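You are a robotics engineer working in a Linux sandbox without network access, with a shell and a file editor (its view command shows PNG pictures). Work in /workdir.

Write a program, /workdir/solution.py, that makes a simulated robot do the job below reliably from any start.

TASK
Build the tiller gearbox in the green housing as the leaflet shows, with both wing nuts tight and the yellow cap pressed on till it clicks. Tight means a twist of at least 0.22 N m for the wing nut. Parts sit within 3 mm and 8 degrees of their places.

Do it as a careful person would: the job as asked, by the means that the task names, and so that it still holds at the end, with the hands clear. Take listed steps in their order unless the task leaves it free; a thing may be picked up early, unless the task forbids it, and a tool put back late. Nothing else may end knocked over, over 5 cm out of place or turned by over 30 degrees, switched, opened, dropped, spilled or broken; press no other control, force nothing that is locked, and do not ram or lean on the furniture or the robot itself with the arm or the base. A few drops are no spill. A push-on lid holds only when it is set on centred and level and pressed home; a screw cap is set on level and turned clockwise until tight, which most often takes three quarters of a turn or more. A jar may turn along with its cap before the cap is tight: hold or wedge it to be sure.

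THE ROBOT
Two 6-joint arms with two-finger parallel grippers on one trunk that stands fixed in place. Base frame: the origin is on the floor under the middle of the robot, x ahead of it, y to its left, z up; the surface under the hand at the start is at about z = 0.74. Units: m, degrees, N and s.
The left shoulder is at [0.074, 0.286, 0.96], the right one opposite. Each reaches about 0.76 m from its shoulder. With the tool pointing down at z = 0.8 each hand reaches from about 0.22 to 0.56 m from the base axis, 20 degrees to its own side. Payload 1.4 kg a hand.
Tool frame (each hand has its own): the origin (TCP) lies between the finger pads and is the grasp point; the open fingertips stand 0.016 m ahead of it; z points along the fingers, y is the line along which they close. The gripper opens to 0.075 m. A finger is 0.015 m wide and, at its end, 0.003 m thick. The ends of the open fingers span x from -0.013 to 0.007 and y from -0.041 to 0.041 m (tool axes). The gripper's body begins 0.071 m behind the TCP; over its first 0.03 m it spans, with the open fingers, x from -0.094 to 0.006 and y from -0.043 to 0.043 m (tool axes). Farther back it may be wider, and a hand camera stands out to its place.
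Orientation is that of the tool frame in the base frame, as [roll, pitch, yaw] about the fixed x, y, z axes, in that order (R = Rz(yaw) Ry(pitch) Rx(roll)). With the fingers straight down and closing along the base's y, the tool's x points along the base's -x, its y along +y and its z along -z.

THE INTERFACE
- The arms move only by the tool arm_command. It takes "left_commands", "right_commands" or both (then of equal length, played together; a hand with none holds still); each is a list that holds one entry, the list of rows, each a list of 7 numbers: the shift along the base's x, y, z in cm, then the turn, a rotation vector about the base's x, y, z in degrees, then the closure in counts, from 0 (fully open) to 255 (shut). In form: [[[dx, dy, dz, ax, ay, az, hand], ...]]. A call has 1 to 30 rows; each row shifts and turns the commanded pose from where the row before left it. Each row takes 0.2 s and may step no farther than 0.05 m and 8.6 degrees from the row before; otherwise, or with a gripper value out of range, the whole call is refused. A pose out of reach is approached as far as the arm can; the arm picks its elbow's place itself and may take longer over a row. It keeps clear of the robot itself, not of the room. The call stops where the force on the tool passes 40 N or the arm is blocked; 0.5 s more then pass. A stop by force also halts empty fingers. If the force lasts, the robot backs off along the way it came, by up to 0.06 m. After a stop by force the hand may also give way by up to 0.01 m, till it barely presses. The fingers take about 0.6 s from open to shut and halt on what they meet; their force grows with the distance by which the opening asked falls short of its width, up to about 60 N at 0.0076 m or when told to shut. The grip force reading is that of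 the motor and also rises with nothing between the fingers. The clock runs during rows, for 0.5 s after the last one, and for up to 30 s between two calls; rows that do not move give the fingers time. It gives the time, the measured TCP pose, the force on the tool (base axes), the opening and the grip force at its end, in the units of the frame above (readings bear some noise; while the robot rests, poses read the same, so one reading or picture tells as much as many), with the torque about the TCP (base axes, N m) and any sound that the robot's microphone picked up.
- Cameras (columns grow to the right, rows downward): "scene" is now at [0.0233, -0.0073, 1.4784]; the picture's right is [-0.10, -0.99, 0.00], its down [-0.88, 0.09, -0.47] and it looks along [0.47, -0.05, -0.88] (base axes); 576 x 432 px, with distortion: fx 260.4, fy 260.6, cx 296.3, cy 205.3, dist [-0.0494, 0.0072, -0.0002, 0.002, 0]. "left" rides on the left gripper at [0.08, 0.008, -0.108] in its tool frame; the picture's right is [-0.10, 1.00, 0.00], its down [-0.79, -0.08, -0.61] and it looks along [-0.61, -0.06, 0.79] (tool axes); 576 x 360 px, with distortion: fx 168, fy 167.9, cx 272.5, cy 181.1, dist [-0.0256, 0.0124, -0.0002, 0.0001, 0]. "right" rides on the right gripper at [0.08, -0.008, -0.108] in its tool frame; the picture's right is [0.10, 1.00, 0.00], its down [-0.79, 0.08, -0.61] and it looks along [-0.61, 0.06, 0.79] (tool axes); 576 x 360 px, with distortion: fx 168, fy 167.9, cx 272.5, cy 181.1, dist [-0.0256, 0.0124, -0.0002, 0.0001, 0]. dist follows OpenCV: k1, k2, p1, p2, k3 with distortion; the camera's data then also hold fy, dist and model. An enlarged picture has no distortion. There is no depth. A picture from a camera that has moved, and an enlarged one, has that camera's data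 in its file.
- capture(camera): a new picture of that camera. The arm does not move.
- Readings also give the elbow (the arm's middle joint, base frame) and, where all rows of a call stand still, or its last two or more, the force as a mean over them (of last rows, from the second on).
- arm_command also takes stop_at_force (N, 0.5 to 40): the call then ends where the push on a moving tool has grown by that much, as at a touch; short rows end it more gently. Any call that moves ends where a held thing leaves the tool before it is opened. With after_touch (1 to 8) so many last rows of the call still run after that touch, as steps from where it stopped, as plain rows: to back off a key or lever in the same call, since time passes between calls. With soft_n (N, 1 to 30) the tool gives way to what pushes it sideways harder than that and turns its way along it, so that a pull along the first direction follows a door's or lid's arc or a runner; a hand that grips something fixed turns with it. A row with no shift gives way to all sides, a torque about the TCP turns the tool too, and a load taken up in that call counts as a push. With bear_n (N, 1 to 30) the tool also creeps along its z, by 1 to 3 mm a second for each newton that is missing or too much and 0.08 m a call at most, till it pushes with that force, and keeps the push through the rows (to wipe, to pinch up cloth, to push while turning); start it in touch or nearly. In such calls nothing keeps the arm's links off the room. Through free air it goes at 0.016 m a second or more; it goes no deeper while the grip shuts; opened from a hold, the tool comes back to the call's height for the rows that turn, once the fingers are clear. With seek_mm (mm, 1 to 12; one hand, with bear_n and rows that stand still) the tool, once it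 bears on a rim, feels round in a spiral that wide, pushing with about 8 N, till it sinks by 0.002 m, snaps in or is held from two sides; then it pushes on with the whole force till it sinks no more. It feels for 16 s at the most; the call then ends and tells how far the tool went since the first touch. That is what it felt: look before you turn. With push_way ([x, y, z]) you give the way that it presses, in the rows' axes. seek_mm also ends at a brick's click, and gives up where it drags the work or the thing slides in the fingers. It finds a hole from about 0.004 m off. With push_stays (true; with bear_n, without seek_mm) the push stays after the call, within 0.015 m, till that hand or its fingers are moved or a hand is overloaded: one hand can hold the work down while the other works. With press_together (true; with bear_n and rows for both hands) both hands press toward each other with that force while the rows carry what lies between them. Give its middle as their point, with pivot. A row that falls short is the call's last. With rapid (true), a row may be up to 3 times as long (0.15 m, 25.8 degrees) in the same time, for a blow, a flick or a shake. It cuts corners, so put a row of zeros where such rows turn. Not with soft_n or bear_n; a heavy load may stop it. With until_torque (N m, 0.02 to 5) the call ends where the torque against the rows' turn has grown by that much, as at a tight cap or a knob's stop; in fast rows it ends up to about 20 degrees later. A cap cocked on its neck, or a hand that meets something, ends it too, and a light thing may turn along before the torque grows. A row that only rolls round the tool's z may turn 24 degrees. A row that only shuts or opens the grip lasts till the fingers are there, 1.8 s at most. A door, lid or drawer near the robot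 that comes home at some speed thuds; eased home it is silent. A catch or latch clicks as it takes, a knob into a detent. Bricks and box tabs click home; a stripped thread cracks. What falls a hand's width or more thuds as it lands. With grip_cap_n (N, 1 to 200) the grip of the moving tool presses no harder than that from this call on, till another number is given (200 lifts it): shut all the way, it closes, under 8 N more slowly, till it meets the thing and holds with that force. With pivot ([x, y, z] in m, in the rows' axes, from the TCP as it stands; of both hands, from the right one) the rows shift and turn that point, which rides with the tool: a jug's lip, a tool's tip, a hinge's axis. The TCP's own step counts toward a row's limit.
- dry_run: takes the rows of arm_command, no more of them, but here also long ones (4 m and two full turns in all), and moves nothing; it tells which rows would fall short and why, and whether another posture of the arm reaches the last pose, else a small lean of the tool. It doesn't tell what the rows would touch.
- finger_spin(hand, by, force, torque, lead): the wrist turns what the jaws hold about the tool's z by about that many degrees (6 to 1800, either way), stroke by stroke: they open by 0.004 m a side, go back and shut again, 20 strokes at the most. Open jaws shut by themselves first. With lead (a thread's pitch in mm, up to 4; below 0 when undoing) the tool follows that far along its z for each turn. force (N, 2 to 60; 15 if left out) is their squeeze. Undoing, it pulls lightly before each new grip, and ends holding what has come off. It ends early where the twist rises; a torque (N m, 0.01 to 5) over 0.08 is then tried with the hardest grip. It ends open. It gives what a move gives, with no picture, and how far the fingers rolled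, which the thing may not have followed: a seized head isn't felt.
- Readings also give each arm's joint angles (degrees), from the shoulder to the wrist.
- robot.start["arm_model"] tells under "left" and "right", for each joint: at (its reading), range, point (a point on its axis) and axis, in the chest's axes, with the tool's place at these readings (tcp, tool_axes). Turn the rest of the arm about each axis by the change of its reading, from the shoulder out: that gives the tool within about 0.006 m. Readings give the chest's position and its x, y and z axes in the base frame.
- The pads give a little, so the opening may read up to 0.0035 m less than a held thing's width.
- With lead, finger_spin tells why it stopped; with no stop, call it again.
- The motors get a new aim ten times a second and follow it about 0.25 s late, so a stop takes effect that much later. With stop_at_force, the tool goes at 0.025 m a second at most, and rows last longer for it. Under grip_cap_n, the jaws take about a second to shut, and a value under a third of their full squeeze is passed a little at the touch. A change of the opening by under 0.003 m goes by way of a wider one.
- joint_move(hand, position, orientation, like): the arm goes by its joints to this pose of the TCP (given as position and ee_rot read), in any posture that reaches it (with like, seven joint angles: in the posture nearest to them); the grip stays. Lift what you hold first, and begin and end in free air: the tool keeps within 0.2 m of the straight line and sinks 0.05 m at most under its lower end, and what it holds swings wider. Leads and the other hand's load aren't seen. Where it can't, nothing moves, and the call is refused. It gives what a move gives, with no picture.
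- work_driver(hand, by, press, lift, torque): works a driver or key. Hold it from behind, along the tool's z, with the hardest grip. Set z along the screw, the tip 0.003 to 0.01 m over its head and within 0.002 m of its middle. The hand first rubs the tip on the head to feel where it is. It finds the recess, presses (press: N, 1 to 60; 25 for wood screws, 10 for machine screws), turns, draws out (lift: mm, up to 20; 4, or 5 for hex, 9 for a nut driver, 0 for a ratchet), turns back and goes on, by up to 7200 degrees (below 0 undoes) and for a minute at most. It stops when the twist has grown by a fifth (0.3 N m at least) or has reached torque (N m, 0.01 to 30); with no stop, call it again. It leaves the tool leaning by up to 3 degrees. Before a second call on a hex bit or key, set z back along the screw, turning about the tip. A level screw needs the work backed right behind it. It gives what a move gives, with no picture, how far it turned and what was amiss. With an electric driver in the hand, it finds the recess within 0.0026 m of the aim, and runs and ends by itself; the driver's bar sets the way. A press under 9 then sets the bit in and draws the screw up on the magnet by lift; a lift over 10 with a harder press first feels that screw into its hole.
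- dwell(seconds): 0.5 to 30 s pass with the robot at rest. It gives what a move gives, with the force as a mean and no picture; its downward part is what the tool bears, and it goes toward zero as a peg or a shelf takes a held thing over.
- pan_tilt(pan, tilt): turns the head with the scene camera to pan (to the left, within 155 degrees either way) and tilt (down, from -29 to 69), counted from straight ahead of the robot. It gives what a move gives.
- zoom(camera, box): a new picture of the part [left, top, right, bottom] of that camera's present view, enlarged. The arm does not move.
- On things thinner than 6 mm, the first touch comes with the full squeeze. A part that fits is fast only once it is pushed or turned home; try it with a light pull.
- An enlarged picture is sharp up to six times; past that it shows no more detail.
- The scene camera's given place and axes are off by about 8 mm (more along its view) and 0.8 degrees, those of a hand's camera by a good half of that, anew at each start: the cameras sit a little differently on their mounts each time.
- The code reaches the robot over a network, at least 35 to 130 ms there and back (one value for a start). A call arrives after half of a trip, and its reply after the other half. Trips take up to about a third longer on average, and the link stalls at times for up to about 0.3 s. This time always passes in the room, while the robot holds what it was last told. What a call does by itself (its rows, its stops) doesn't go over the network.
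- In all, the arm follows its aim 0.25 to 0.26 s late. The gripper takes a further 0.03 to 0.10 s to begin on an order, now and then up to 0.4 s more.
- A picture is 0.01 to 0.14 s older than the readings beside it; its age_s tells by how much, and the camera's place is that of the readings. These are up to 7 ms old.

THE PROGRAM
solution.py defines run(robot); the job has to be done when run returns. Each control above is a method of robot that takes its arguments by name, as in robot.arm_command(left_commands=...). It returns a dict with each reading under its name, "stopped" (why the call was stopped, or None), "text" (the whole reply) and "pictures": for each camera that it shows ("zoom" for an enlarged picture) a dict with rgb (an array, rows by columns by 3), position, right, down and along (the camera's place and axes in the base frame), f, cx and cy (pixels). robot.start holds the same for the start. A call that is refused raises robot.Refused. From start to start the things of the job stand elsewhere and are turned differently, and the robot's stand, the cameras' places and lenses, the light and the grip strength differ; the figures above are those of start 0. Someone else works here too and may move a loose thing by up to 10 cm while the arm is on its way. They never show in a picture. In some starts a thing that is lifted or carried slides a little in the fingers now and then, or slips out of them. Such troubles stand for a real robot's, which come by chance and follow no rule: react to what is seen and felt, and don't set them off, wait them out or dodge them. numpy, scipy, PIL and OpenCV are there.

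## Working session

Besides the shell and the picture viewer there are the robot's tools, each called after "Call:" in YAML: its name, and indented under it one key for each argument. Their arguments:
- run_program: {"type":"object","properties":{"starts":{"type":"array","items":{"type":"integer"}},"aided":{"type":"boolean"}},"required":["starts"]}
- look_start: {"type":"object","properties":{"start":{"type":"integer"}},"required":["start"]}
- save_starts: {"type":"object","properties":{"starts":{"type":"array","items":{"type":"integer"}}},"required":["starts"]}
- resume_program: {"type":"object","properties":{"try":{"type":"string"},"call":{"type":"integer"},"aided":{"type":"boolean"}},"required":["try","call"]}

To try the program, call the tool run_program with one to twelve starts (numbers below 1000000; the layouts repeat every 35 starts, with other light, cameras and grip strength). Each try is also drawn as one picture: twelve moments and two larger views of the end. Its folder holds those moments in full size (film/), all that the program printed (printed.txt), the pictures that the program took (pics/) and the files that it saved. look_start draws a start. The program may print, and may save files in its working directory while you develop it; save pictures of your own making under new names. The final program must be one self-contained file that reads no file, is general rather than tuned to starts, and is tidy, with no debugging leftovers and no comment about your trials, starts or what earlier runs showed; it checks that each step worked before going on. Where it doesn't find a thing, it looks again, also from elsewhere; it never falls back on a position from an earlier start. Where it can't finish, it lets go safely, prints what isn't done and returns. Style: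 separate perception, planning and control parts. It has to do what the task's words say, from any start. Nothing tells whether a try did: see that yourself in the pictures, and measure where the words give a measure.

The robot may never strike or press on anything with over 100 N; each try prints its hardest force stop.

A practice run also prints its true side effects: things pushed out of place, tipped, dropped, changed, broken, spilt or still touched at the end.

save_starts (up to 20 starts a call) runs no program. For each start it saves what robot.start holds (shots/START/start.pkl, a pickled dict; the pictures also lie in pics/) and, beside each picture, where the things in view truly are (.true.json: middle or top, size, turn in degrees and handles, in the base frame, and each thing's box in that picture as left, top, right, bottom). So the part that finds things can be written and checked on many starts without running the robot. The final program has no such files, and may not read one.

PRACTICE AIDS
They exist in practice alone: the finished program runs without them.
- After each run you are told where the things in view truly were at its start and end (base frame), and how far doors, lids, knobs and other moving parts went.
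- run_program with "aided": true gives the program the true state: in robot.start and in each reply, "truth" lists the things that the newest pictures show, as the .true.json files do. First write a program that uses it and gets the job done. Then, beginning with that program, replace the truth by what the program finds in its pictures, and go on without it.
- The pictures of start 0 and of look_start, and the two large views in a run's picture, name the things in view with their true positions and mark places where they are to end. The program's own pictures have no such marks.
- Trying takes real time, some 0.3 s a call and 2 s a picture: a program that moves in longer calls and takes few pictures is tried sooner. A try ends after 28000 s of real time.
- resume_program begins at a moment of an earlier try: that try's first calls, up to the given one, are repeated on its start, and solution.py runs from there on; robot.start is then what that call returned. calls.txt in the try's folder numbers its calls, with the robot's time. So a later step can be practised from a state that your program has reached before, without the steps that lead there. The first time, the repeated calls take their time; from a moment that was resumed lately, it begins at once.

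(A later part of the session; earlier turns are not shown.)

```bash
cd /workdir; cat src/d_vision.py
```

```text
# ======================================================================================
# Perception: fitting shapes to pictures
# ======================================================================================

class View:
    """An undistorted picture, the pose of its camera and its edges."""

    BINS = 8

    def __init__(self, picture, camera_pose=None):
        self.rgb = np.ascontiguousarray(picture["rgb"], np.uint8)
        self.f, self.centre = picture["f"], np.array([picture["cx"], picture["cy"]])
        self.size = np.array(self.rgb.shape[1::-1])
        self.pose = stated_pose(picture) if camera_pose is None else camera_pose
        self.smooth = cv2.GaussianBlur(self.rgb.astype(np.float32), (0, 0), 0.9)
        tone = np.sqrt(self.smooth * (110 / max(np.median(self.smooth), 50)) + 12) * 22
        self.gx = cv2.Sobel(tone, cv2.CV_32F, 1, 0, scale=1 / 8)
        self.gy = cv2.Sobel(tone, cv2.CV_32F, 0, 1, scale=1 / 8)
        self.blockers = []
        self._maps = {}

    def reduced(self, factor):
        """The same view with fewer pixels."""
        if factor < 1.3:
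            return self
        if ("reduced", factor) not in self._maps:
            rgb = cv2.resize(self.rgb, None, fx=1 / factor, fy=1 / factor, interpolation=cv2.INTER_AREA)
            cx, cy = (self.centre + 0.5) / factor - 0.5
            self._maps["reduced", factor] = View(dict(rgb=rgb, f=self.f / factor, cx=cx, cy=cy), self.pose)
        small = self._maps["reduced", factor]
        small.pose, small.blockers = self.pose, self.blockers
        return small

    @property
    def eye(self):
        return self.pose[:3, 3]

    def project(self, points):
        p = apply(inv(self.pose), points)
        return p[..., :2] / np.maximum(p[..., 2:], 1e-3) * self.f + self.centre

    def rays(self, pixels):
        d = (np.asarray(pixels, float) - self.centre) / self.f
        return np.concatenate([d, np.ones(d.shape[:-1] + (1,))], -1) @ self.pose[:3, :3].T

    def on_level(self, pixels, z):
        rays = self.rays(pixels)
        return self.eye + rays * ((z - self.eye[2]) / rays[..., 2:])

    def inside(self, pixels, margin=3):
        return np.all((pixels > margin) & (pixels < self.size - 1 - margin), axis=-1)

    def scale_at(self, point):
        """Pixels per metre."""
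        return self.f / max(apply(inv(self.pose), point)[2], 0.02)

    def sees(self, points, but=None):
        """Which points lie in the picture and behind none of the known things."""
        seen = self.inside(self.project(points)) & (apply(inv(self.pose), points)[:, 2] > 0.02)
        if not seen.any():
            return seen
        middle = points.mean(0)
        spread, sight = np.linalg.norm(points - middle, axis=1).max(), self.eye - middle
        for shape, T in self.blockers:
            offset = apply(T, shape.middle) - middle
            aside = np.linalg.norm(offset - sight * np.clip(offset @ sight / (sight @ sight), 0, 1))
            if T is not but and aside < spread + shape.reach and seen.any():
                back = inv(T)
                seen[seen] = ~shape.hides(apply(back, points[seen]), apply(back, self.eye))
        return seen

    def edges_of(self, shape, T, but=None, hidden=True):
        """Edge points of a posed shape, their pixels and normals; with hidden, less those behind other things."""
        points, tangents = shape.edges(apply(inv(T), self.eye))
        points, tangents = apply(T, points), tangents @ T[:3, :3].T
        seen = self.sees(points, but) if hidden else np.ones(len(points), bool)
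        points, tangents = points[seen], tangents[seen]
        pixels = self.project(points)
        along = self.project(points + tangents * 0.1 * MM) - pixels
        along /= np.maximum(np.linalg.norm(along, axis=1, keepdims=True), 1e-9)
        return points, pixels, np.c_[-along[:, 1], along[:, 0]]

    def colours(self, pixels):
        p = np.asarray(pixels, np.float32).reshape(-1, 1, 2)
        return cv2.remap(self.smooth, p, None, cv2.INTER_LINEAR, borderMode=cv2.BORDER_REPLICATE)[:, 0]

    def edge_candidates(self, pixels, normals, span, keep=4):
        """Offsets along each normal at which an edge runs the right way, and how clear each one is."""
        offsets = np.arange(-span - 1, span + 2)
        tangents = np.c_[normals[:, 1], -normals[:, 0]]
        line = pixels[:, None] + offsets[None, :, None] * normals[:, None]
        gx = gy = 0
        for side in (-1.5, 0, 1.5):
            where = (line + side * tangents[:, None]).astype(np.float32)
            gx = gx + cv2.remap(self.gx, where, None, cv2.INTER_LINEAR) / 3
            gy = gy + cv2.remap(self.gy, where, None, cv2.INTER_LINEAR) / 3
        nx, ny = normals[:, 0, None, None], normals[:, 1, None, None]
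        across = np.linalg.norm(gx * nx + gy * ny, axis=2)
        along = np.linalg.norm(gx * ny - gy * nx, axis=2)
        before, here, after = across[:, :-2], across[:, 1:-1], across[:, 2:]
        peak = (here >= before) & (here > after)
        strength = np.where(peak, np.maximum(here - 1.5 * along[:, 1:-1], 0), 0)
        place = offsets[1:-1] + np.clip(0.5 * (after - before) / np.maximum(2 * here - before - after, 1e-6), -1, 1)
        best = np.argsort(-strength, axis=1)[:, :keep]
        return np.take_along_axis(place, best, 1), clearness(np.take_along_axis(strength, best, 1))

    def edge_map(self):
        """How clear an edge is at each pixel, and the direction across it."""
        if "edges" not in self._maps:
            xx, xy, yy = (self.gx ** 2).sum(2), (self.gx * self.gy).sum(2), (self.gy ** 2).sum(2)
            strength = np.sqrt(np.hypot(xx - yy, 2 * xy))
            ridge = np.maximum(strength - 0.75 * cv2.GaussianBlur(strength, (0, 0), 2.5), 0)
            self._maps["edges"] = clearness(2.5 * ridge), 0.5 * np.arctan2(2 * xy, xx - yy)
        return self._maps["edges"]

    def direction_maps(self, shrink):
        """For each edge direction, how clearly such an edge passes near each pixel of the shrunk picture."""
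        if shrink not in self._maps:
            clear, direction = self.edge_map()
            maps = []
            for k in range(self.BINS):
                agree = np.clip(2 * np.cos(2 * (direction - k * np.pi / self.BINS)) - 0.85, 0, 1)
                spread = cv2.dilate((clear * agree).astype(np.float32), np.ones((2 * (shrink // 2) + 1,) * 2))
                maps.append(cv2.GaussianBlur(spread, (0, 0), 0.55 * shrink)[::shrink, ::shrink])
            maps = np.array(maps)
            self._maps[shrink] = maps - np.array([cv2.blur(m, (11, 11)) for m in maps]) * 0.7
        return self._maps[shrink]

    def shift_scores(self, pixels, normals, span, shrink):
        """How well edge points match at each shift of up to span pixels, in steps of shrink."""
        maps, n = self.direction_maps(shrink), int(np.ceil(span / shrink))
        bins = np.round(np.arctan2(normals[:, 1], normals[:, 0]) / np.pi * self.BINS).astype(int) % self.BINS
        height, width = maps.shape[1:]
        scores = np.zeros((2 * n + 1, 2 * n + 1), np.float32)
        for (u, v), k in zip(np.round(pixels / shrink).astype(int).tolist(), bins.tolist()):
            u0, u1, v0, v1 = max(u - n, 0), min(u + n + 1, width), max(v - n, 0), min(v + n + 1, height)
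            if u0 < u1 and v0 < v1:
                scores[v0 - v + n:v1 - v + n, u0 - u + n:u1 - u + n] += maps[k, v0:v1, u0:u1]
        return scores / max(len(pixels), 12)


def stated_pose(picture):
    u, _, vt = np.linalg.svd(np.c_[picture["right"], picture["down"], picture["along"]])
    return pose(picture["position"], u @ vt)


def clearness(strength):
    """Edge strength squashed to 0..1, with grain and wood pattern near 0."""
    excess = np.maximum(strength - 1.2, 0)
    return excess / (excess + 2.5)


class Fit:
    """A pose found in pictures, the share of the expected edges that were there, and its covariance."""

    def __init__(self, T, score=0.0, count=0, doubt=np.eye(6)):
        self.T, self.score, self.count, self.doubt = T, score, count, doubt


def freedom(shift_mm, turn_degrees):
    """Expected error of a guessed pose: three shifts and three turns about the frame's axes."""
    return np.r_[np.broadcast_to(shift_mm, 3) * MM, np.radians(np.broadcast_to(turn_degrees, 3))]


def refine(views, shape, T, sigma, spans=(6, 3, 2), guess=None, but=None):
    """Move a posed shape until its edges lie on edges of the pictures; sigma ties it to the guess."""
    guess = T if guess is None else guess
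    tie = np.diag(1 / sigma ** 2)
    score, count, information = 0.0, 0, tie
    for span in spans:
        middle = apply(T, shape.middle)
        rows, places, clears = [], [], []
        for view in views:
            points, pixels, normals = view.edges_of(shape, T, but)
            if len(points):
                place, clear = view.edge_candidates(pixels, normals, span)
                p = apply(inv(view.pose), points)
                slope = np.c_[normals, -(normals * p[:, :2]).sum(1) / p[:, 2]] * view.f / p[:, 2:]
                slope = slope @ view.pose[:3, :3].T
                rows.append(np.c_[slope, np.cross(points - middle, slope)])
                places.append(place)
                clears.append(clear)
        if sum(map(len, rows)) < 10:
            return Fit(T)
        J, place, clear = np.vstack(rows), np.vstack(places), np.vstack(clears)
        off = np.r_[middle - apply(guess, shape.middle), rotvec(T[:3, :3] @ guess[:3, :3].T)]
        step, index = np.zeros(6), np.arange(len(J))
        for width in np.geomspace(span * 0.7, max(span * 0.3, 0.8), 6):
            miss = place - (J @ step)[:, None]
            weights = clear / (1 + (miss / width) ** 2) ** 2
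            best = weights.argmax(1)
            weight = weights[index, best] * 0.5 / width ** 2
            information = J.T @ (J * weight[:, None]) + tie
            step = np.linalg.solve(information, J.T @ (weight * place[index, best]) - tie @ off)
        miss = place - (J @ step)[:, None]
        score, count = float(np.mean(np.max(clear * np.exp(-(miss / 1.3) ** 2), axis=1))), len(J)
        T = shifted(turned_about(T, middle, rot(step[3:])), step[:3])
    return Fit(T, score, count, 16 * np.linalg.inv(information))


def shift_guesses(view, shape, T, within, keep=3, normal=None, most=250):
    """The best placements of a shape shifted by up to `within` in a plane, square to the view if none is given."""
    points, pixels, normals = view.edges_of(shape, T, hidden=False)
    if len(points) < 10:
        return []
    middle = points.mean(0)
    scale = view.scale_at(middle)
    shrink = int(np.clip(round(scale * 0.7 * MM), 1, 4))
    thin = max(1, len(points) // most)
    scores = view.shift_scores(pixels[::thin], normals[::thin], within * scale, shrink)
    peaks = np.argwhere(scores == ndimage.maximum_filter(scores, 5))
    peaks = peaks[np.argsort(-scores[tuple(peaks.T)])[:keep]]
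    normal = unit(middle - view.eye) if normal is None else normal
    guesses = []
    for v, u in peaks:
        ray = view.rays(view.project(middle) + (np.array([u, v]) - len(scores) // 2) * shrink)
        target = view.eye + ray * ((middle - view.eye) @ normal) / (ray @ normal)
        guesses.append((float(scores[v, u]), shifted(T, target - middle)))
    return guesses


def locate(view, shape, guesses, within, sigma, keep=3, normal=None, but=None):
    """Search a picture for a shape round some guessed poses and return the best fit."""
    found = [g for T in guesses for g in shift_guesses(view, shape, T, within, keep, normal)]
    fits = [refine([view], shape, T, sigma, but=but) for _, T in sorted(found, key=lambda g: -g[0])[:keep]]
    return max(fits, key=lambda fit: fit.score * min(fit.count, 40), default=Fit(guesses[0]))
```

```bash
cd /workdir; cat src/e_scene.py src/f_kinematics.py
```

```text
# ======================================================================================
# Perception: what lies where
# ======================================================================================

class Thing:
    """Something on the bench. Parts have a kind; `seat` is set once a part is built in."""

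    def __init__(self, shape, T, kind=None, score=1.0):
        self.shape, self.T, self.kind, self.score = shape, T, kind, score
        self.seat = None

    @property
    def middle(self):
        return apply(self.T, self.shape.middle)

    @property
    def tilt(self):
        return angle_between(self.T[:3, 2], UP)

    def box(self, margin=0.0):
        """The lowest and the highest corner of an upright box round the thing."""
        half = np.abs(self.T[:3, :3]) @ np.r_[self.shape.extent, (self.shape.top - self.shape.bottom) / 2] + margin
        return self.middle - half, self.middle + half


def clearance(points, things, room=0.0, enough=0.012, floor=TABLE_Z):
    """How far each set of points stays from the table and from things, less the room each point needs."""
    flat, room = points.reshape(-1, 3), np.broadcast_to(room, points.shape[:-1]).ravel()
    least = np.minimum(flat[:, 2] - floor - room, enough)
    x, y, z = np.ascontiguousarray(flat.T)
    for thing in things:
        low, high = thing.box(enough + room.max(initial=0))
        near = np.flatnonzero((z < high[2]) & (x > low[0]) & (x < high[0]) & (y > low[1]) & (y < high[1]))
        if len(near):
            least[near] = np.minimum(least[near], thing.shape.distance(apply(inv(thing.T), flat[near])) - room[near])
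    return least.reshape(points.shape[:-1]).min(-1)


def yellowness(view, outline, percentile):
    """How much yellower than the table the pixels inside an outline are."""
    mask = np.zeros(view.rgb.shape[:2], np.uint8)
    cv2.fillConvexPoly(mask, cv2.convexHull(np.round(outline).astype(np.int32)), 1)
    if not mask.any():
        return 0.0
    inside, whole = (np.log((rgb[..., 1] + 2) / (rgb[..., 2] + 2)) for rgb in (view.smooth[mask > 0], view.smooth[::8, ::8]))
    return np.percentile(inside, percentile) - np.median(whole)


def seeds(view, things):
    """Pixels at which something shows that is none of the known things, each with its strength."""
    scale = view.scale_at(view.on_level(view.size / 2, TABLE_Z)) * MM
    small = view.reduced(round(scale / 1.6, 1))
    scale *= small.f / view.f
    free = np.ones(small.rgb.shape[:2], np.uint8)
    for thing in things:
        for u, v in small.edges_of(thing.shape, thing.T, thing.T)[1]:
            cv2.circle(free, (round(u), round(v)), round(2.5 * scale), 0, -1)
        for s in thing.shape.solids:
            if not s.half.any() or thing.shape in (COVER.shape, LEAFLET):
                rims = np.vstack([s.rim(s.r + 2 * MM, z, 5 * MM)[0] for z in (s.z0, s.z1)])
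                cv2.fillConvexPoly(free, cv2.convexHull(small.project(apply(thing.T, rims)).astype(np.int32)), 0)
    for shape, T in view.blockers:
        if isinstance(shape, Gripper):
            for points in shape.corners:
                cv2.fillConvexPoly(free, cv2.convexHull(small.project(apply(T, points)).astype(np.int32)), 0)
    free = cv2.erode(free, np.ones((3, 3)))
    xx, xy, yy = (cv2.GaussianBlur((a * b).sum(2) * free, (0, 0), 4 * scale)
                  for a, b in ((small.gx, small.gx), (small.gx, small.gy), (small.gy, small.gy)))
    corner = np.sqrt(np.maximum(xx + yy - np.hypot(xx - yy, 2 * xy), 0) / 2)
    peaks = np.argwhere((corner == ndimage.maximum_filter(corner, round(22 * scale))) & (corner > 3.3))
    return [(corner[v, u], (np.array([u, v]) + 0.5) * view.f / small.f - 0.5) for v, u in peaks]


def attitudes(kind, tilt):
    """The orientations to try for a part whose axis leans by tilt."""
    level = tilt in (0, 180)
    step = np.degrees((4.5 if kind.plain is kind.shape else 8) * MM / kind.shape.reach)
    headings = [0] if level else np.arange(0, 180 if kind is DOWEL and tilt == 90 else 360, step)
    spins = [0] if kind.period < 90 else np.arange(0, kind.period, step) if level else (0, 90)
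    return [turn(UP, a) @ turn([0, 1, 0], tilt) @ turn(UP, spin) for a in headings for spin in spins]


def fit_part(views, kind, T, sigma, but=None, spans=(4, 3, 2)):
    """Refine a part's pose; a gear is tried at several turns of its teeth."""
    spins = np.arange(3) * kind.period / 3 if kind.plain is not kind.shape else [0]
    return max((refine(views, kind.shape, T @ pose(rotation=turn(UP, spin)), sigma, spans, but=but) for spin in spins),
               key=lambda fit: fit.score)


def find_part(view, kind, guesses, within, sigma, but=None, keep=3, normal=UP):
    """Search a picture for a part round guessed poses: first in a coarse copy, then in full detail."""
    scale = view.scale_at(guesses[0][:3, 3]) * MM
    small = view.reduced(round(scale / (1.9 if kind.plain is kind.shape else 0.75), 1))
    fit = locate(small, kind.plain, guesses, within, sigma, keep, normal, but)
    if small is view or fit.score < 0.25:
        return fit
    return fit_part([view], kind, fit.T, sigma, but, (int(np.clip(1.5 * view.f / small.f, 4, 8)), 3, 2))


def follow_part(view, kind, T, within, sigma):
    """Find a part that is at or near a known pose, and try it nearer and farther along the line of sight."""
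    fit = fit_part([view], kind, T, sigma, spans=(8, 5, 3, 2))
    if fit.score < 0.58:
        fit = max(fit, find_part(view, kind, [T], within, sigma), key=lambda f: f.score)
    sight = unit(apply(fit.T, kind.shape.middle) - view.eye)
    others = [refine([view], kind.shape, shifted(fit.T, sight * d * MM), sigma, (2, 2), fit.T) for d in (-2.5, 2.5)]
    return max([fit] + others, key=lambda f: f.score)


class Bench:
    """All that is known to be on the bench."""

    FLAT = freedom((10, 10, 0.2), (0.1, 0.1, 3))

    def __init__(self, housing):
        self.housing = Thing(HOUSING, housing)
        self.fixed, self.parts, self.failures = [self.housing], [], []

    @property
    def things(self):
        return self.fixed + self.parts

    @property
    def loose(self):
        return [part for part in self.parts if not part.seat]

    def assembly(self):
        """The housing with all that is built into it, in the housing's frame."""
        built = [(part.kind, inv(self.housing.T) @ part.T) for part in self.parts if part.seat]
        return Group([(HOUSING, np.eye(4))] + [(kind.shape, T) for kind, T in built if kind in (GASKET, COVER)],
                     [(kind.shape, T) for kind, T in built if kind not in (GASKET, COVER)])

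    def missing(self, kind):
        return kind.count - sum(part.kind is kind for part in self.parts)

    def furnish(self, view, but=()):
        """Tell a view what may hide things in it."""
        view.blockers = [b for b in view.blockers if isinstance(b[0], Gripper)]
        view.blockers += [(thing.shape, thing.T) for thing in self.things if thing not in but]
        return view

    def on_bench(self, point):
        x, y = apply(inv(self.housing.T), point)[:2]
        return -0.56 < x < 0.62 and -0.3 < y < 0.28 and point[0] > (0.14 if abs(point[1]) < 0.44 else 0.21)

    def hiding_places(self, spots, thorough):
        """Where to look from close by: at some spots, behind the housing and the robot's edge, and then all over."""
        behind = list(apply(self.housing.T, [(x, 0.07, 0.01) for x in (-0.07, 0.07)]))
        rows = [(x, y, TABLE_Z) for x in ((0.2, 0.37, 0.54, 0.68) if thorough else (0.2,)) for y in np.arange(0.25, -0.6, -0.2)]
        places = []
        for point in spots[:1] + behind + spots[1:5] + list(np.array(rows)):
            if all(np.linalg.norm(point - other) > 0.07 for other in places):
                places.append(point)
        return places

    def rested(self, kind, T, view):
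        """The pose slid along the line of sight until the part rests on something; None if it cannot be there."""
        points = apply(T, kind.skin)
        sight = view.eye - points.mean(0)
        for height in np.arange(0, 80, 1.5) * MM:
            shift = sight / sight[2] * (TABLE_Z + height - points[:, 2].min())
            if clearance(points + shift, self.things) > -1.2 * MM and view.sees(points + shift + 2 * MM * unit(sight)).mean() > 0.25:
                return shifted(T, shift)
        return None

    def try_seed(self, view, kind, pixel, tilt):
        """The part of one kind that best explains a spot in a picture, or None."""
        square = pixel + np.array([(1, 0), (0, 1), (-1, 0), (0, -1)]) * 0.014 * view.scale_at(view.on_level(pixel, TABLE_Z))
        if kind.yellow and yellowness(view, square, 93) < 0.12:
            return None
        guesses = []
        for R in attitudes(kind, tilt):
            height = -((kind.skin - kind.shape.middle) @ R[2]).min()
            guesses.append(pose(view.on_level(pixel, TABLE_Z + 4 * MM + height) - R @ kind.shape.middle, R))
        lean = 1.5 if tilt in (0, 180) else 10
        sigma = freedom((8, 8, 3), (lean, lean, 10))
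        fit = find_part(view, kind, guesses, kind.shape.reach + 3 * MM, sigma)
        T = self.rested(kind, fit.T, view) if fit.score > 0.28 else None
        if T is None:
            return None
        fit = refine([view], kind.shape, T, sigma / 3, (3, 2))
        pixels = view.edges_of(kind.shape, fit.T)[1]
        if len(pixels) < 10 or not (yellowness(view, pixels, 60) > 0.12 if kind.yellow else yellowness(view, pixels, 60) < 0.3):
            return None
        shown = len(pixels) / len(kind.shape.edges(apply(inv(fit.T), view.eye))[0])
        failures = sum(np.linalg.norm(place - apply(T, kind.shape.middle)) < 0.015 for place in self.failures)
        trust = min(1.0, 0.35 + shown) * (0.92 if tilt else 1) * 0.85 ** failures
        return Thing(kind.shape, T, kind, fit.score * trust)

    def open_seeds(self, views):
        """The unexplained spots on the bench, strongest first, each in the picture that shows it best."""
        found = []
        for view in views:
            for strength, pixel in seeds(self.furnish(view), self.things):
                point = view.on_level(pixel, TABLE_Z + 0.02)
                offsets = [np.abs(v.project(point) / v.size - 0.5).max() for v in views]
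                if self.on_bench(point) and np.abs(pixel / view.size - 0.5).max() < max(min(offsets) + 0.01, 0.3):
                    found.append((strength, view, pixel))
        return [seed[1:] for seed in sorted(found, key=lambda seed: -seed[0])]

    def add(self, part, share):
        """Take a part for real if it scores that share of a sure find, is still missing, and is not one that is known."""
        if part.score > share * part.kind.sure and self.missing(part.kind) > 0:
            if all(np.linalg.norm(other.middle - part.middle) > 0.009 for other in self.parts if other.kind is not GASKET):
                if clearance(apply(part.T, part.kind.skin), self.parts, floor=0) > -2.5 * MM:
                    self.parts.append(part)
        return part in self.parts

    def detect(self, views):
        """Add the small parts that the pictures clearly show, upright ones first; returns those that they may show."""
        doubtful = []
        for upright in (True, False):
            for view, pixel in self.open_seeds(views):
                spot = view.on_level(pixel, TABLE_Z + 0.012)
                if any(clearance(spot[None], [part], floor=0) < 4 * MM for part in self.loose if part.kind in SMALL_KINDS):
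                    continue
                found = [self.try_seed(self.furnish(view), kind, pixel, tilt) for kind in SMALL_KINDS
                         if self.missing(kind) > 0 for tilt in ((0,) if upright else kind.tilts)]
                found = sorted(filter(None, found), key=lambda part: -part.score / part.kind.sure)
                if found and not self.add(found[0], 1):
                    doubtful += found
        return sorted(doubtful, key=lambda part: -part.score / part.kind.sure)

    def detect_large(self, views, kind):
        """Add the cover or the gasket: it is looked for beside the rack first, and then all over the pictures."""
        near = apply(self.housing.T, (-0.3, -0.12 if kind is GASKET else 0.12, 0.017 if kind is GASKET else 0))
        searches = [(views[0], near, 0.13)] + [(view, view.on_level(view.size / 2, near[2]), 0.33) for view in views]
        for view, point, within in searches:
            self.furnish(view)
            fit = locate(view, kind.shape, [pose(point, R) for R in attitudes(kind, 0)], within,
                         freedom((10, 10, 2), (4, 4, 5)), keep=4, normal=UP)
            flipped = refine([view], kind.shape, fit.T @ spun(180), freedom((10, 10, 2), (4, 4, 5)))
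            fit = max(fit, flipped, key=lambda f: f.score)
            T = self.rested(kind, fit.T, view) if fit.score > 0.5 and fit.count > 200 else None
            if T is not None and np.linalg.norm(T[:2, 3] - self.housing.T[:2, 3]) > 0.01:
                return self.parts.append(Thing(kind.shape, T, kind, fit.score))


class Survey:
    """Finds out with the scene camera what is on the bench."""

    TILES = [(x, y, TABLE_Z + 0.01) for x in (0.25, 0.44, 0.65) for y in (0.44, 0.21, -0.02, -0.25, -0.48)]

    def __init__(self, head):
        self.head = head
        self.bench = bench = Bench(self.find_housing())
        housing, (left, right) = bench.housing.T, self.wide_views()
        for shape, view, at in ((BOARD, right, (0.286, -0.015, 0)), (RACK, left, (-0.3, -0.12, 0))):
            fit = locate(view, shape, [housing @ pose(at) @ spun(a) for a in (-3, 0, 3)], 0.12, bench.FLAT, normal=UP)
            bench.fixed += [Thing(shape, fit.T)] if fit.score > 0.3 else []
        leaning = pose(rotation=turn([1, 0, 0], 62)) @ pose((0, 0.148, 0))
        guesses = [housing @ pose((0, 0.24, 0), turn(UP, a)) @ leaning for a in range(-12, 13, 2)]
        view = head.look(apply(housing, (0, 0.25, 0.1)), 0.42)
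        fit = locate(view, LEAFLET, guesses, 0.25, freedom((10, 10, 1), (2, 2, 3)), normal=UP)
        LOG("housing", housing[:3, 3], "%.1f" % heading(housing[:3, 0]), "leaflet %.2f" % fit.score, apply(inv(housing), fit.T[:3, 3]), len(bench.fixed))
        bench.fixed += [Thing(LEAFLET, fit.T if fit.score > 0.5 else guesses[6]), Thing(ROBOT, pose(TABLE_Z * UP))]

    def find_housing(self):
        for y in (0, 0.2, -0.2):
            middle = np.array([0.43, y, TABLE_Z])
            guesses = [pose(middle, turn(UP, a - 90)) for a in (-8, -4, 0, 4, 8)]
            fit = locate(self.head.look(middle, 0.3), HOUSING, guesses, 0.2, freedom(10, 2), normal=UP)
            fit = refine([self.head.look(fit.T[:3, 3] + 0.02 * UP, 0.15)], HOUSING, fit.T, freedom(10, 2), (10, 6, 3, 2))
            if fit.score > 0.5:
                return self.head.level(fit.T)
        raise Trouble("the housing is not in sight")

    def wide_views(self):
        return [self.head.look(apply(self.bench.housing.T, (x, 0, 0.01)), 0.36) for x in (-0.25, 0.25)]

    def look_round(self):
        """Find the loose parts anew; returns doubtful finds, and spots that nothing explains."""
        bench = self.bench
        before, bench.parts = bench.loose, [part for part in bench.parts if part.seat]
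        wide = self.wide_views() if bench.missing(COVER) else []
        for kind in (GASKET, COVER):
            if bench.missing(kind):
                bench.detect_large(wide, kind)
        tiles = [self.head.look(point, 0.16) for point in self.TILES]
        doubtful = bench.detect(tiles)
        for part in before + doubtful:
            bench.add(part, 0.88)
        return doubtful, [view.on_level(pixel, TABLE_Z + 0.01) for view, pixel in bench.open_seeds(tiles)]


# ======================================================================================
# Planning: the arm's joints
# ======================================================================================

def turns(axis, radians):
    """Rotation matrices about one axis for an array of angles."""
    K = np.cross(np.eye(3), axis)
    a = np.asarray(radians)[..., None, None]
    return np.eye(3) + np.sin(a) * K + (1 - np.cos(a)) * K @ K


def signed_angle(axis, a, b):
    """The angle in radians about an axis that brings a nearest to b."""
    return np.arctan2(np.cross(a, b) @ axis, (a * b).sum(-1) - (a @ axis) * (b @ axis))


def undone(R, v):
    return np.einsum("...ji,...j->...i", R, v)


class Kinematics:
    """One arm: a turning base, three parallel hinges, and two wrist joints whose axes cross."""

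    JOINTS = [0, 1, 3, 4, 5, 6]

    def __init__(self, model, chest):
        self.at = np.radians(model["at"])[self.JOINTS]
        self.range = np.radians(model["range"])[self.JOINTS]
        self.points = np.array(model["point"])[self.JOINTS] + chest
        self.axes = np.array([unit(model["axis"][k]) for k in self.JOINTS])
        u, _, vt = np.linalg.svd(np.array(model["tool_axes"]).T)
        self.tool = pose(np.array(model["tcp"]) + chest, u @ vt)
        self.base = self.points[0]
        self.wrist = self.points[5] + self.axes[5] * ((self.points[4] - self.points[5]) @ self.axes[5])

    def forward(self, q):
        """The tool's pose for each set of joint angles."""
        q = np.asarray(q)
        T = self.tool
        for k in range(5, -1, -1):
            step = np.zeros(q.shape[:-1] + (4, 4))
            step[..., :3, :3] = turns(self.axes[k], q[..., k] - self.at[k])
            step[..., :3, 3], step[..., 3, 3] = self.points[k] - step[..., :3, :3] @ self.points[k], 1
            T = step @ T
        return T

    def jacobian(self, q, point):
        """How a point that rides with the tool shifts and turns with each joint."""
        T = self.forward(q)
        return np.array([difference(moved @ inv(T) @ pose(point), pose(point))
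                         for moved in self.forward(q + 1e-4 * np.eye(6))]).T / 1e-4

    def inverse(self, T):
        """Joint angles for each pose, with the elbow up; NaN where the arm is too short."""
        T, hinge = np.asarray(T), self.axes[1]
        R = T[..., :3, :3] @ self.tool[:3, :3].T
        wrist = T[..., :3, 3] + R @ (self.wrist - self.tool[:3, 3]) - self.base
        first = signed_angle(self.axes[0], self.wrist - self.base, wrist)
        base_turn = turns(self.axes[0], first)
        wrist, R = undone(base_turn, wrist) + self.base, np.swapaxes(base_turn, -1, -2) @ R
        forward = np.sign(self.axes[5] @ self.tool[:3, 2]) * self.axes[5]
        pitch = signed_angle(hinge, forward, R @ forward)
        pitch_turn = turns(hinge, pitch)
        R = np.swapaxes(pitch_turn, -1, -2) @ R
        fifth = signed_angle(self.axes[4], forward, R @ forward)
        sixth = signed_angle(self.axes[5], self.axes[4], undone(turns(self.axes[4], fifth), R @ self.axes[4]))
        span = wrist - pitch_turn @ (self.wrist - self.points[3]) - self.points[1]
        upper, fore = self.points[2] - self.points[1], self.points[3] - self.points[2]
        bent = signed_angle(hinge, upper, fore)
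        cosine = ((span ** 2).sum(-1) - upper @ upper - fore @ fore) / (2 * np.linalg.norm(upper) * np.linalg.norm(fore))
        elbow = np.sign(bent) * np.arccos(np.where(np.abs(cosine) <= 1, cosine, np.nan)) - bent
        shoulder = signed_angle(hinge, upper + turns(hinge, elbow) @ fore, span)
        q = np.stack([first, shoulder, elbow, pitch - shoulder - elbow, fifth, sixth], -1) + self.at
        middle = self.range.mean(1)
        return middle + wrap(q - middle, 2 * np.pi)

    def slack(self, q):
        """How many degrees the tightest joint is from its end; 2 mm of spare reach count as a degree."""
        upper, fore = self.points[2] - self.points[1], self.points[3] - self.points[2]
        span = np.linalg.norm(upper + turns(self.axes[1], q[..., 2] - self.at[2]) @ fore, axis=-1)
        spare = (np.linalg.norm(upper) + np.linalg.norm(fore) - span) / (2 * MM)
        joints = np.degrees(np.minimum(q - self.range[:, 0], self.range[:, 1] - q).min(-1))
        return np.nan_to_num(np.minimum(joints, spare), nan=-90)
```

```bash
cd /workdir; cat src/g_planner.py src/h_arm.py
```

```text
# ======================================================================================
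# Planning: grips and ways
# ======================================================================================

SPINS, PITCHES = np.arange(0, 360, 15.0), np.arange(-180, 180, 5.0)
BACK_OFF, LIFT, SPARE, NUT_OPENING = 0.035, 0.03, 3.5 * MM, 0.05
LONG_STROKE, SHORT_STROKE = 195, 120


@functools.lru_cache(None)
def probes(opening_mm):
    return Gripper(opening_mm * MM).probes()


def hand_room(tools, opening, things, enough=0.012):
    """How far the hand stays from things at each pose."""
    points, room = probes(round(opening / MM))
    return clearance(spread(tools, points), things, room, enough)


@functools.lru_cache(None)
def own_costs(kind, hold):
    """For each pitch, the cost of a hold; infinite where the fingers would strike the part itself."""
    grips = hold.grips((hold.spins or (90,))[:1], PITCHES)[0]
    room = kind.shape.distance(spread(grips, probes(round(hold.width / MM + 3))[0])).min(-1)
    return np.where((room > 0.6 * MM) & (PITCHES >= hold.pitches[0]) & (PITCHES <= hold.pitches[1]), hold.cost, np.inf)


def on_table(kind, R, spot):
    """The pose of a part that touches the table with its middle over a spot."""
    height = -((kind.skin - kind.shape.middle) @ R[2]).min()
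    return pose(np.r_[spot[:2], TABLE_Z + height] - R @ kind.shape.middle, R)


def come_to_rest(kind, T):
    """How a part will lie after it is let go on the table."""
    tilt = min((0, *kind.tilts), key=lambda tilt: abs(tilt - angle_between(T[:3, 2], UP)))
    axis = turn(UP, heading(T[:3, 2])) @ turn([0, 1, 0], tilt) @ UP
    return on_table(kind, swing(T[:3, 2], axis) @ T[:3, :3], apply(T, kind.shape.middle))


class Transfer:
    """One way to move a part: the arm, the hold, the grip in the part's frame and the part's pose at the end.

    stroke: by how many degrees the hand can turn the part clockwise from there. seat: None if it goes to the table.
    """

    def __init__(self, part, arm, hold, grip, goal, cost, stroke):
        self.part, self.arm, self.hold, self.grip, self.goal = part, arm, hold, grip, goal
        self.cost, self.stroke, self.seat = cost, stroke, None


class Planner:
    """Chooses grips and ways that the arms can reach and that keep clear of all on the bench."""

    def __init__(self, bench, arms):
        self.bench, self.arms = bench, arms

    def others(self, part):
        return [thing for thing in self.bench.things if thing is not part]

    def rate(self, part, tools, opening, rise, drop=0.0, wanted=True):
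        """The cost, for each arm, of holding a part with the tool at each pose and rising with it."""
        lean = np.degrees(np.arccos(np.clip(-tools[..., 2, 2], -1, 1)))
        chosen = (lean < 66) & wanted
        tools, costs = tools[chosen], np.full((len(self.arms), *lean.shape), np.inf)
        poses = np.array([tools, backed(tools, BACK_OFF), raised(tools, rise)])
        slack = np.array([arm.kinematics.slack(arm.solve(poses)).min(0) for arm in self.arms])
        rated = np.where(slack > 4, (np.maximum(20 - slack, 0) / 11) ** 2, np.inf)
        reached = np.isfinite(rated).any(0)
        room = hand_room(raised(poses[:, reached], drop), opening, self.others(part), 0.008).min(0) / MM
        rated[:, reached] += np.where(room > 0.4, 3 / (room.clip(0) + 1), np.inf)
        costs[:, chosen] = rated + (lean[chosen] / 28) ** 2
        return costs

    def transfers(self, part, T, goals, rise=LIFT, drop=0.0, any_spin=False, stroke=0):
        """For each goal that can be reached, the cheapest way to take a part there from the pose T.

        With any_spin the part may end turned about its axis. With a stroke, the open hand must be able to turn that far.
        """
        best = {}
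        for hold in HOLDS[part.kind]:
            if hold.cost and any(plan.cost < 3 + hold.cost for plan in best.values()):
                break
            # The first spin keeps the fingers level on a leaning part.
            spins = hold.spins or SPINS + (heading(T[2, :2]) if abs(T[2, 2]) < 0.99 else 0)
            grips, opening, own = hold.grips(spins, PITCHES), hold.width + 2 * SPARE, own_costs(part.kind, hold)
            picks = self.rate(part, T @ grips, opening, LIFT, wanted=np.isfinite(own)) + own
            free = any_spin and hold.axes[2, 2] == 1
            for k, goal in enumerate(goals if np.isfinite(picks).any() else ()):
                if free:
                    places = self.rate(part, goal @ hold.grips(SPINS, PITCHES), NUT_OPENING if stroke else opening,
                                       rise, drop, np.isfinite(picks).any((0, 1)))
                    places = np.max([np.roll(places, n, axis=1) for n in range(stroke // 15 + 1)], axis=0)
                    totals = picks[:, :, None] + places[:, None]
                else:
                    totals = (picks + self.rate(part, goal @ grips, opening, rise, drop, np.isfinite(picks).any(0)))[:, :, None]
                arm, first, last, pitch = np.unravel_index(totals.argmin(), totals.shape)
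                if totals.min() < (best[k].cost if k in best else np.inf):
                    end = goal @ spun(SPINS[last] - spins[first]) if free else goal
                    best[k] = Transfer(part, self.arms[arm], hold, grips[first, pitch], end, totals.min(), stroke)
        return sorted(best.values(), key=lambda plan: plan.cost)

    def to_seat(self, part, T, seat):
        """The best way to take a part from the pose T straight to its seat, or None."""
        goals = [self.bench.housing.T @ seat.T @ spun(spin) for spin in seat.spins or (0,)]
        plans = [plan for stroke in ((LONG_STROKE, SHORT_STROKE) if seat.kind is NUT else (0,))
                 for plan in self.transfers(part, T, goals, seat.travel + 0.012, seat.drop, seat.spins is None, stroke)]
        for plan in plans:
            plan.seat, plan.cost = seat, plan.cost + 2 * (plan.stroke == SHORT_STROKE)
        return min(plans, key=lambda plan: plan.cost, default=None)

    def free_spots(self, part):
        """A few roomy places on the table that both arms, or one of them, reach with ease."""
        grid = apply(self.bench.housing.T, [(x, y, 0.005) for x in np.arange(-0.45, 0.46, 0.02) for y in np.arange(-0.18, 0.15, 0.02)])
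        room = clearance(grid[:, None], self.others(part), enough=0.15, floor=0) - part.shape.extent.min()
        crowding = np.where((room > 0.014) & (grid[:, 0] > 0.2), 0.06 / room.clip(0.01), np.inf)
        strain = np.array([((np.linalg.norm((grid - arm.kinematics.base)[:, :2], axis=1) - 0.33) / 0.1) ** 2 for arm in self.arms])
        spots = []
        for costs in (strain.max(0), *strain, strain.max(0)):
            costs = costs + crowding + sum(9.0 * (np.linalg.norm(grid - spot, axis=1) < 0.07) for spot in spots)
            spots += [grid[costs.argmin()]] if np.isfinite(costs.min()) else []
        return spots

    def to_table(self, part, R, any_spin):
        """Ways to put a part down on a free spot, with the attitude R turned to any heading."""
        kind, level = part.kind, abs(R[2, 2]) > 0.99
        headings = [0] if level and any_spin else np.arange(0, 360, 30)
        goals = [on_table(kind, turn(UP, angle) @ R, spot) for spot in self.free_spots(part) for angle in headings]
        goals = [T for T in goals if clearance(apply(T, kind.skin), self.others(part), floor=0) > 0.008]
        return self.transfers(part, part.T, goals, any_spin=any_spin)

    def steps_aside(self, part):
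        """Ways to put a part down so that it is easier to take: upright, else on its side, else as it lies."""
        kind = part.kind
        if part.tilt < 30:
            yield self.to_table(part, np.eye(3), kind.period < 90)
        if 8 < part.tilt < 130:
            yield self.to_table(part, np.eye(3), True)
        if part.tilt > 130:
            yield self.to_table(part, turn([0, 1, 0], 100), True)
        if part.tilt > 30:
            yield self.to_table(part, come_to_rest(kind, part.T)[:3, :3], False)

    def by_way_of_table(self, part, seat):
        """The best first step for a part that has to be put down on its way, with the cost of the whole way."""
        best = None
        for rank, steps in enumerate(self.steps_aside(part)):
            for step in steps[:8]:
                then = self.to_seat(part, come_to_rest(part.kind, step.goal), seat)
                step.cost += 2 + then.cost if then else 50 + 20 * rank
                best = step if not best or step.cost < best.cost else best
                if then and then.cost < 5:
                    return best
        return best

    def next_move(self, seat):
        """What to move next so that a seat gets filled: its part, or else something that is in that part's way."""
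        parts = [part for part in self.bench.loose if part.kind is seat.kind]
        plans = list(filter(None, (self.to_seat(part, part.T, seat) for part in parts)))
        if all(plan.cost > 9 for plan in plans) and seat.kind is not GASKET:
            plans += filter(None, (self.by_way_of_table(part, seat) for part in parts))
        for part in parts if not plans else ():
            for other in self.bench.loose:
                if other.kind not in (seat.kind, GASKET) and clearance(part.middle[None], [other], enough=0.06, floor=0) < 0.06:
                    plans += next(filter(None, self.steps_aside(other)), [])[:1]
        if not plans:
            raise Trouble("no hand can take the " + seat.kind.name + " to its place")
        return min(plans, key=lambda plan: plan.cost)

    def resting_place(self, arm, part, held, source):
        """Where a part can be put down as it sits in the hand: where it came from, or on a free spot."""
        kind, angles = part.kind, np.arange(0, 360, 30)
        tilt = 0 if kind.plain is kind.shape else kind.tilts[0]
        goals = [on_table(kind, turn(UP, a) @ turn([0, 1, 0], tilt) @ turn(UP, spin), spot)
                 for spot in self.free_spots(part) for a in angles for spin in (angles if tilt else [0])]
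        goals = [T for T in goals if clearance(apply(T, kind.skin), self.others(part), floor=0) > 0.008]
        if kind in (GASKET, COVER) or not goals:
            return source
        costs = self.rate(part, np.array(goals) @ inv(held), arm.opening + 2 * SPARE, LIFT, 2 * MM)[self.arms.index(arm)]
        return goals[costs.argmin()] if np.isfinite(costs.min()) else source

    def lookout(self, point):
        """An arm, and a pose from which its camera looks down on a point past the fingers; None if there is none."""
        sight, mount = turn([0, 1, 0], -16) @ UP, self.arms[0].mount[:3, 3]
        rotations = [tool_rotation(yaw, pitch) for yaw in np.arange(0, 360, 30) for pitch in (-15, 0, 15, 30)]
        tools = np.array([pose(point - R @ (0.29 * sight + mount), R) for R in rotations])
        costs = self.rate(None, tools, 0.075, 0) + [(angle_between(R @ sight, -UP) / 15) ** 2 for R in rotations]
        arm, k = np.unravel_index(costs.argmin(), costs.shape)
        return (self.arms[arm], tools[k]) if np.isfinite(costs.min()) else None

    def opening(self, part, tool, hold):
        """The widest useful opening with which the fingers get round a hold."""
        for spare in (9 * MM, 7 * MM, 5 * MM):
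            wide, narrow = (hand_room(tool, hold.width + 2 * s, self.others(part), 0.003) for s in (spare, SPARE))
            if wide > narrow - 0.3 * MM:
                return hold.width + 2 * spare
        return hold.width + 2 * SPARE

    def lifted(self, arm, T, z):
        """Joint angles for the pose T brought up to a height, and drawn toward the shoulder if need be."""
        T = raised(T, max(z - T[2, 3], 0))
        inward = unit((arm.kinematics.base - T[:3, 3]) * [1, 1, 0])
        options = arm.solve(np.array([shifted(T, inward * d) for d in np.arange(0, 0.15, 0.01)]))
        return options[np.argmax(np.minimum(arm.kinematics.slack(options), 5))]

    def route(self, arm, goal, opening, part=None, held=None):
        """Poses that lead the tool to a goal: up, across by the joints, and down. `held` is the part's pose in the hand."""
        start = arm.T
        things = self.others(part) if held is not None else self.bench.things
        best = None
        for z in min(start[2, 3], goal[2, 3]) + np.arange(0, 0.26, 0.02):
            ends = np.array([self.lifted(arm, T, z) for T in (start, goal)])
            if np.isnan(ends).any():
                continue
            rows = 1 + int(max(np.degrees(np.abs(ends[1] - ends[0])).max() / 6, gap(*arm.true_pose(ends))[0] / 0.03))
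            across = arm.true_pose(np.linspace(*ends, 3 * rows + 1))
            room = hand_room(across, opening, things, 0.016).min()
            if held is not None:
                room = min(room, clearance(spread(across @ held, part.kind.skin), things, enough=0.016).min())
            if best is None or room > best[0] + MM:
                best = room, across
            if room > 0.015:
                break
        if best is None or best[0] < 0.002:
            raise Trouble("there is no clear way")
        return [*best[1][::3], goal]


# ======================================================================================
# Control: cameras and arms
# ======================================================================================

class Camera:
    """Takes enlarged pictures of places in the room."""

    def __init__(self, robot, name, picture):
        self.robot, self.name = robot, name
        self.f, self.centre = picture["f"], np.array([picture["cx"], picture["cy"]])
        self.size = np.array(picture["rgb"].shape[1::-1], float)

    def zoom(self, camera_pose, point, half_width):
        """A picture round a point, at least half_width wide to each side of it."""
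        p = apply(inv(camera_pose), point)
        half = np.clip(self.f * half_width / max(p[2], 0.03), self.size[0] / 13, self.size[0] / 3) * self.size / self.size[0]
        slope = p[:2] / max(p[2], 0.03)
        middle = np.clip(slope * (1 - 0.03 * min(slope @ slope, 2)) * self.f + self.centre, half, self.size - half)
        box = np.r_[middle - half, middle + half].tolist()
        return self.robot.zoom(camera=self.name, box=box)["pictures"]["zoom"]


class Head:
    """The scene camera, held in one direction."""

    def __init__(self, robot):
        robot.pan_tilt(pan=0, tilt=62)
        picture = robot.capture(camera="scene")["pictures"]["scene"]
        self.camera, self.pose = Camera(robot, "scene", picture), stated_pose(picture)

    def look(self, point, half_width):
        return View(self.camera.zoom(self.pose, point, half_width), self.pose)

    def level(self, T):
        """Correct the camera's pose so that a thing seen at T stands level on the table; returns its pose then."""
        seen = inv(self.pose) @ T
        self.pose = turned_about(self.pose, self.pose[:3, 3], swing(T[:3, 2], UP))
        along = self.pose[:3, 2]
        self.pose = shifted(self.pose, along * (TABLE_Z - (self.pose @ seen)[2, 3]) / along[2])
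        return self.pose @ seen


class Arm:
    """One arm. Poses given to it are true ones: it learns from pictures how far its joints are from their readings."""

    ROW_SHIFT, ROW_TURN = 0.04, 8.0
    # How large its errors may be: lasting offsets of the joints, the base frame's place, and the joints' play.
    DOUBT = np.r_[np.radians([1, 1, 1.5, 2, 2, 2]), freedom((9, 9, 3), (0.25, 0.25, 0.8)),
                  np.radians([0.15, 0.15, 0.2, 0.35, 0.35, 0.5])]
    STICKING, FADING = np.radians([0.3, 0.6, -1.1, 0.5, 0.4, 0.4]), (1.4, -1.25, 1.1, -0.9, 0.6, -0.3, 0)

    def __init__(self, robot, side):
        start = robot.start
        self.robot, self.side = robot, side
        self.kinematics = Kinematics(start["arm_model"][side], start["chest position"])
        self.camera = Camera(robot, side, start["pictures"][side])
        self.errors, self.doubt = np.zeros(18), np.diag(self.DOUBT ** 2)
        self.closure, self.sag, self.heard = 0, np.zeros(6), ""
        self.note(start)
        self.aim, self.last_seen = self.read, self.joints
        self.stated_mount = inv(self.read) @ stated_pose(start["pictures"][side])
        self.mount = self.stated_mount
        outward = np.sign(self.kinematics.base[1])
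        self.home = pose((0.1, outward * 0.5, 1.0), tool_rotation(outward * 70))

    def note(self, reply):
        rotation = Rotation.from_euler("xyz", reply[self.side + "_ee_rot"], degrees=True).as_matrix()
        self.read = pose(reply[self.side + "_position"], rotation)
        self.joints = np.radians(reply[self.side + "_joint angles"])[Kinematics.JOINTS]
        self.opening = reply[self.side + "_gripper_width"]
        self.force = np.array(reply[self.side + "_ft_force"])
        self.torque = np.array(reply[self.side + "_ft_torque"])
        self.heard += str(reply.get("heard") or "")
        if reply.get("heard") or reply.get("stopped"): LOG("HEARD", reply.get("heard"), str(reply.get("stopped"))[:90])

    @property
    def offsets(self):
        return self.errors[:6] + self.errors[12:]

    @property
    def frame(self):
        """Where the robot's base frame lies in the frame of the survey."""
        return stepped(np.eye(4), self.errors[6:12])

    def true_pose(self, q):
        return self.frame @ self.kinematics.forward(q + self.offsets)

    @property
    def T(self):
        """Where the tool truly is."""
        return self.true_pose(self.joints) @ inv(self.kinematics.forward(self.joints)) @ self.read

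    def solve(self, T):
        """The joint readings at which the tool truly has each pose."""
        return self.kinematics.inverse(inv(self.frame) @ T) - self.offsets

    def aim_for(self, T, shake=0.0):
        """The commanded pose that brings the tool to a true pose; shake adds a share of the joints' sticking."""
        q = self.solve(T) + self.sag + shake * self.STICKING
        if np.isnan(q).any():
            raise Trouble("a pose is out of reach")
        return self.kinematics.forward(q)

    def miss(self, T, point):
        """How far a point of the tool is from where the pose T puts it."""
        return apply(T, point) - apply(self.T, point)

    # ---------------------------------------------------------------- pictures

    def look(self, point, half_width):
        picture = self.camera.zoom(self.T @ self.mount, point, half_width)
        self.read = stated_pose(picture) @ inv(self.stated_mount)
        view = View(picture, self.T @ self.mount)
        view.blockers = [(Gripper(self.opening), self.T)]
        return view

    def calibrate(self):
        """Find how the camera sits on the hand, from the open fingers."""
        self.note(self.robot.dwell(seconds=0.5))
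        picture = self.camera.zoom(self.mount, np.zeros(3), 0.07)
        self.mount = self.stated_mount = inv(self.read) @ stated_pose(picture)
        view, fingers = View(picture, self.mount), Gripper(self.opening)
        fit = locate(view, fingers, [shifted(np.eye(4), self.mount[:3, 2] * d * MM) for d in (-6, 0, 6)], 0.012,
                     freedom(5, 0.4), keep=4)
        if fit.score > 0.45:
            self.mount = inv(fit.T) @ self.stated_mount
        return fit.score > 0.45

    def reconcile(self, expected, seen, middle, doubt):
        """Share the gap between a thing's expected pose and the one that the arm makes it out to have.

        `doubt` is the gap's covariance, about the thing's middle, for a faultless arm. Returns the motion
        that corrects all that was just seen.
        """
        moved = np.degrees(np.abs(self.joints - self.last_seen).max())
        if moved > 0.05:
            kept = np.r_[np.ones(12), np.full(6, 0.7 * np.exp(-moved / 25))]
            self.errors, self.last_seen = self.errors * kept, self.joints
            self.doubt = self.doubt * np.outer(kept, kept) + np.diag((1.001 - kept ** 2) * self.DOUBT ** 2)
        before, point = self.T, apply(seen, middle)
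        by_joints = self.kinematics.jacobian(self.joints + self.offsets, apply(inv(self.frame), point))
        by_frame = np.eye(6)
        by_frame[:3, 3:] = np.cross(np.eye(3), point).T
        J = np.c_[by_joints, by_frame, by_joints]
        gain = self.doubt @ J.T @ np.linalg.inv(J @ self.doubt @ J.T + doubt)
        self.errors = self.errors + gain @ difference(expected @ pose(middle), seen @ pose(middle))
        self.doubt = self.doubt - gain @ J @ self.doubt
        return self.T @ inv(before)

    # ---------------------------------------------------------------- motion

    def send(self, steps, **options):
        """Play a row for each commanded pose; a number among them is a row that sets the fingers to that opening."""
        for first in range(0, len(steps), 30):
            rows = []
            for step in steps[first:first + 30]:
                if np.ndim(step) == 0:
                    self.closure, step = closure_for(step), self.aim
                change = difference(step, self.aim)
                rows.append([*(change[:3] * 100).tolist(), *np.degrees(change[3:]).tolist(), self.closure])
                self.aim = step
            reply = self.robot.arm_command(**{self.side + "_commands": [rows]}, **options)
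            self.note(reply)
            short = "out of reach" in reply["text"]
            if reply["stopped"] or short:
                self.aim = self.read
            if short:
                raise Trouble("the arm fell short of a pose")
            if reply["stopped"]:
                break
        return reply

    def rows_through(self, path, pace=1.0, start=None):
        """Commanded poses, a row apart, on straight lines through true poses."""
        aims, last = [], self.aim if start is None else start
        for target in map(self.aim_for, path):
            shift, angle = gap(target, last)
            n = max(1, int(np.ceil(max(shift / self.ROW_SHIFT, angle / self.ROW_TURN) / pace)))
            aims += [blend(last, target, (k + 1) / n) for k in range(n)]
            last = target
        return aims

    def follow(self, steps, **options):
        """Play rows that nothing should stop."""
        reply = self.send(steps, **options)
        if reply["stopped"]:
            raise Trouble("the arm was stopped: " + str(reply["stopped"]))

    def move(self, path, pace=1.0):
        """Go through true poses in free air."""
        self.follow(self.rows_through(path, pace))

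    def swing_home(self):
        """Go from the pose at the start, high over the table, to where the arm hides nothing."""
        ends = self.joints, self.solve(self.home)
        self.move(self.true_pose(np.linspace(*ends, 2 + int(np.degrees(np.abs(ends[1] - ends[0])).max() / 6))[1:]))

    def learn(self, T, share):
        """Take a share of what is missing to the pose T for the joints' sag."""
        self.sag += share * np.nan_to_num(self.solve(T) - self.solve(self.T)).clip(-0.04, 0.04)

    def place(self, path, pace=0.25):
        """Move, and end with a fading shake that frees the joints from their friction."""
        self.follow(self.rows_through(path, pace) + [self.aim_for(path[-1], shake) for shake in self.FADING])

    def settle(self, path, points, within):
        """Move in free air, and correct the aim until some points of the tool are in place."""
        for _ in range(4):
            self.place(path)
            path = path[-1:]
            self.learn(path[0], 0.8)
            LOG("settle", (self.miss(path[0], points) / MM).round(1).ravel())
            if np.linalg.norm(self.miss(path[0], points) * [1, 1, 0.4], axis=-1).max() < within:
                break

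    def lower(self, T, point, until=0.0, most_lag=4 * MM):
        """Go straight down to `until` above the pose T, or till something bears the tool; returns the height left."""
        left = level = -self.miss(T, point)[2]
        while left - level < most_lag and left > until:
            self.follow([self.aim_for(raised(T, level - 7 * MM * min(k / 4, 1)), shake)
                         for k, shake in enumerate((1.0, -1.0, 1.0, -0.8, 0.4, 0), 1)])
            level, left = level - 7 * MM, -self.miss(T, point)[2]
            LOG("lower", "left %.1f level %.1f" % (left / MM, level / MM), (self.miss(T, point)[:2] / MM).round(1), self.force)
        return left


def closure_for(opening):
    return int(np.clip(round(255 * (1 - opening / (FULL_OPENING * MM))), 0, 255))
```

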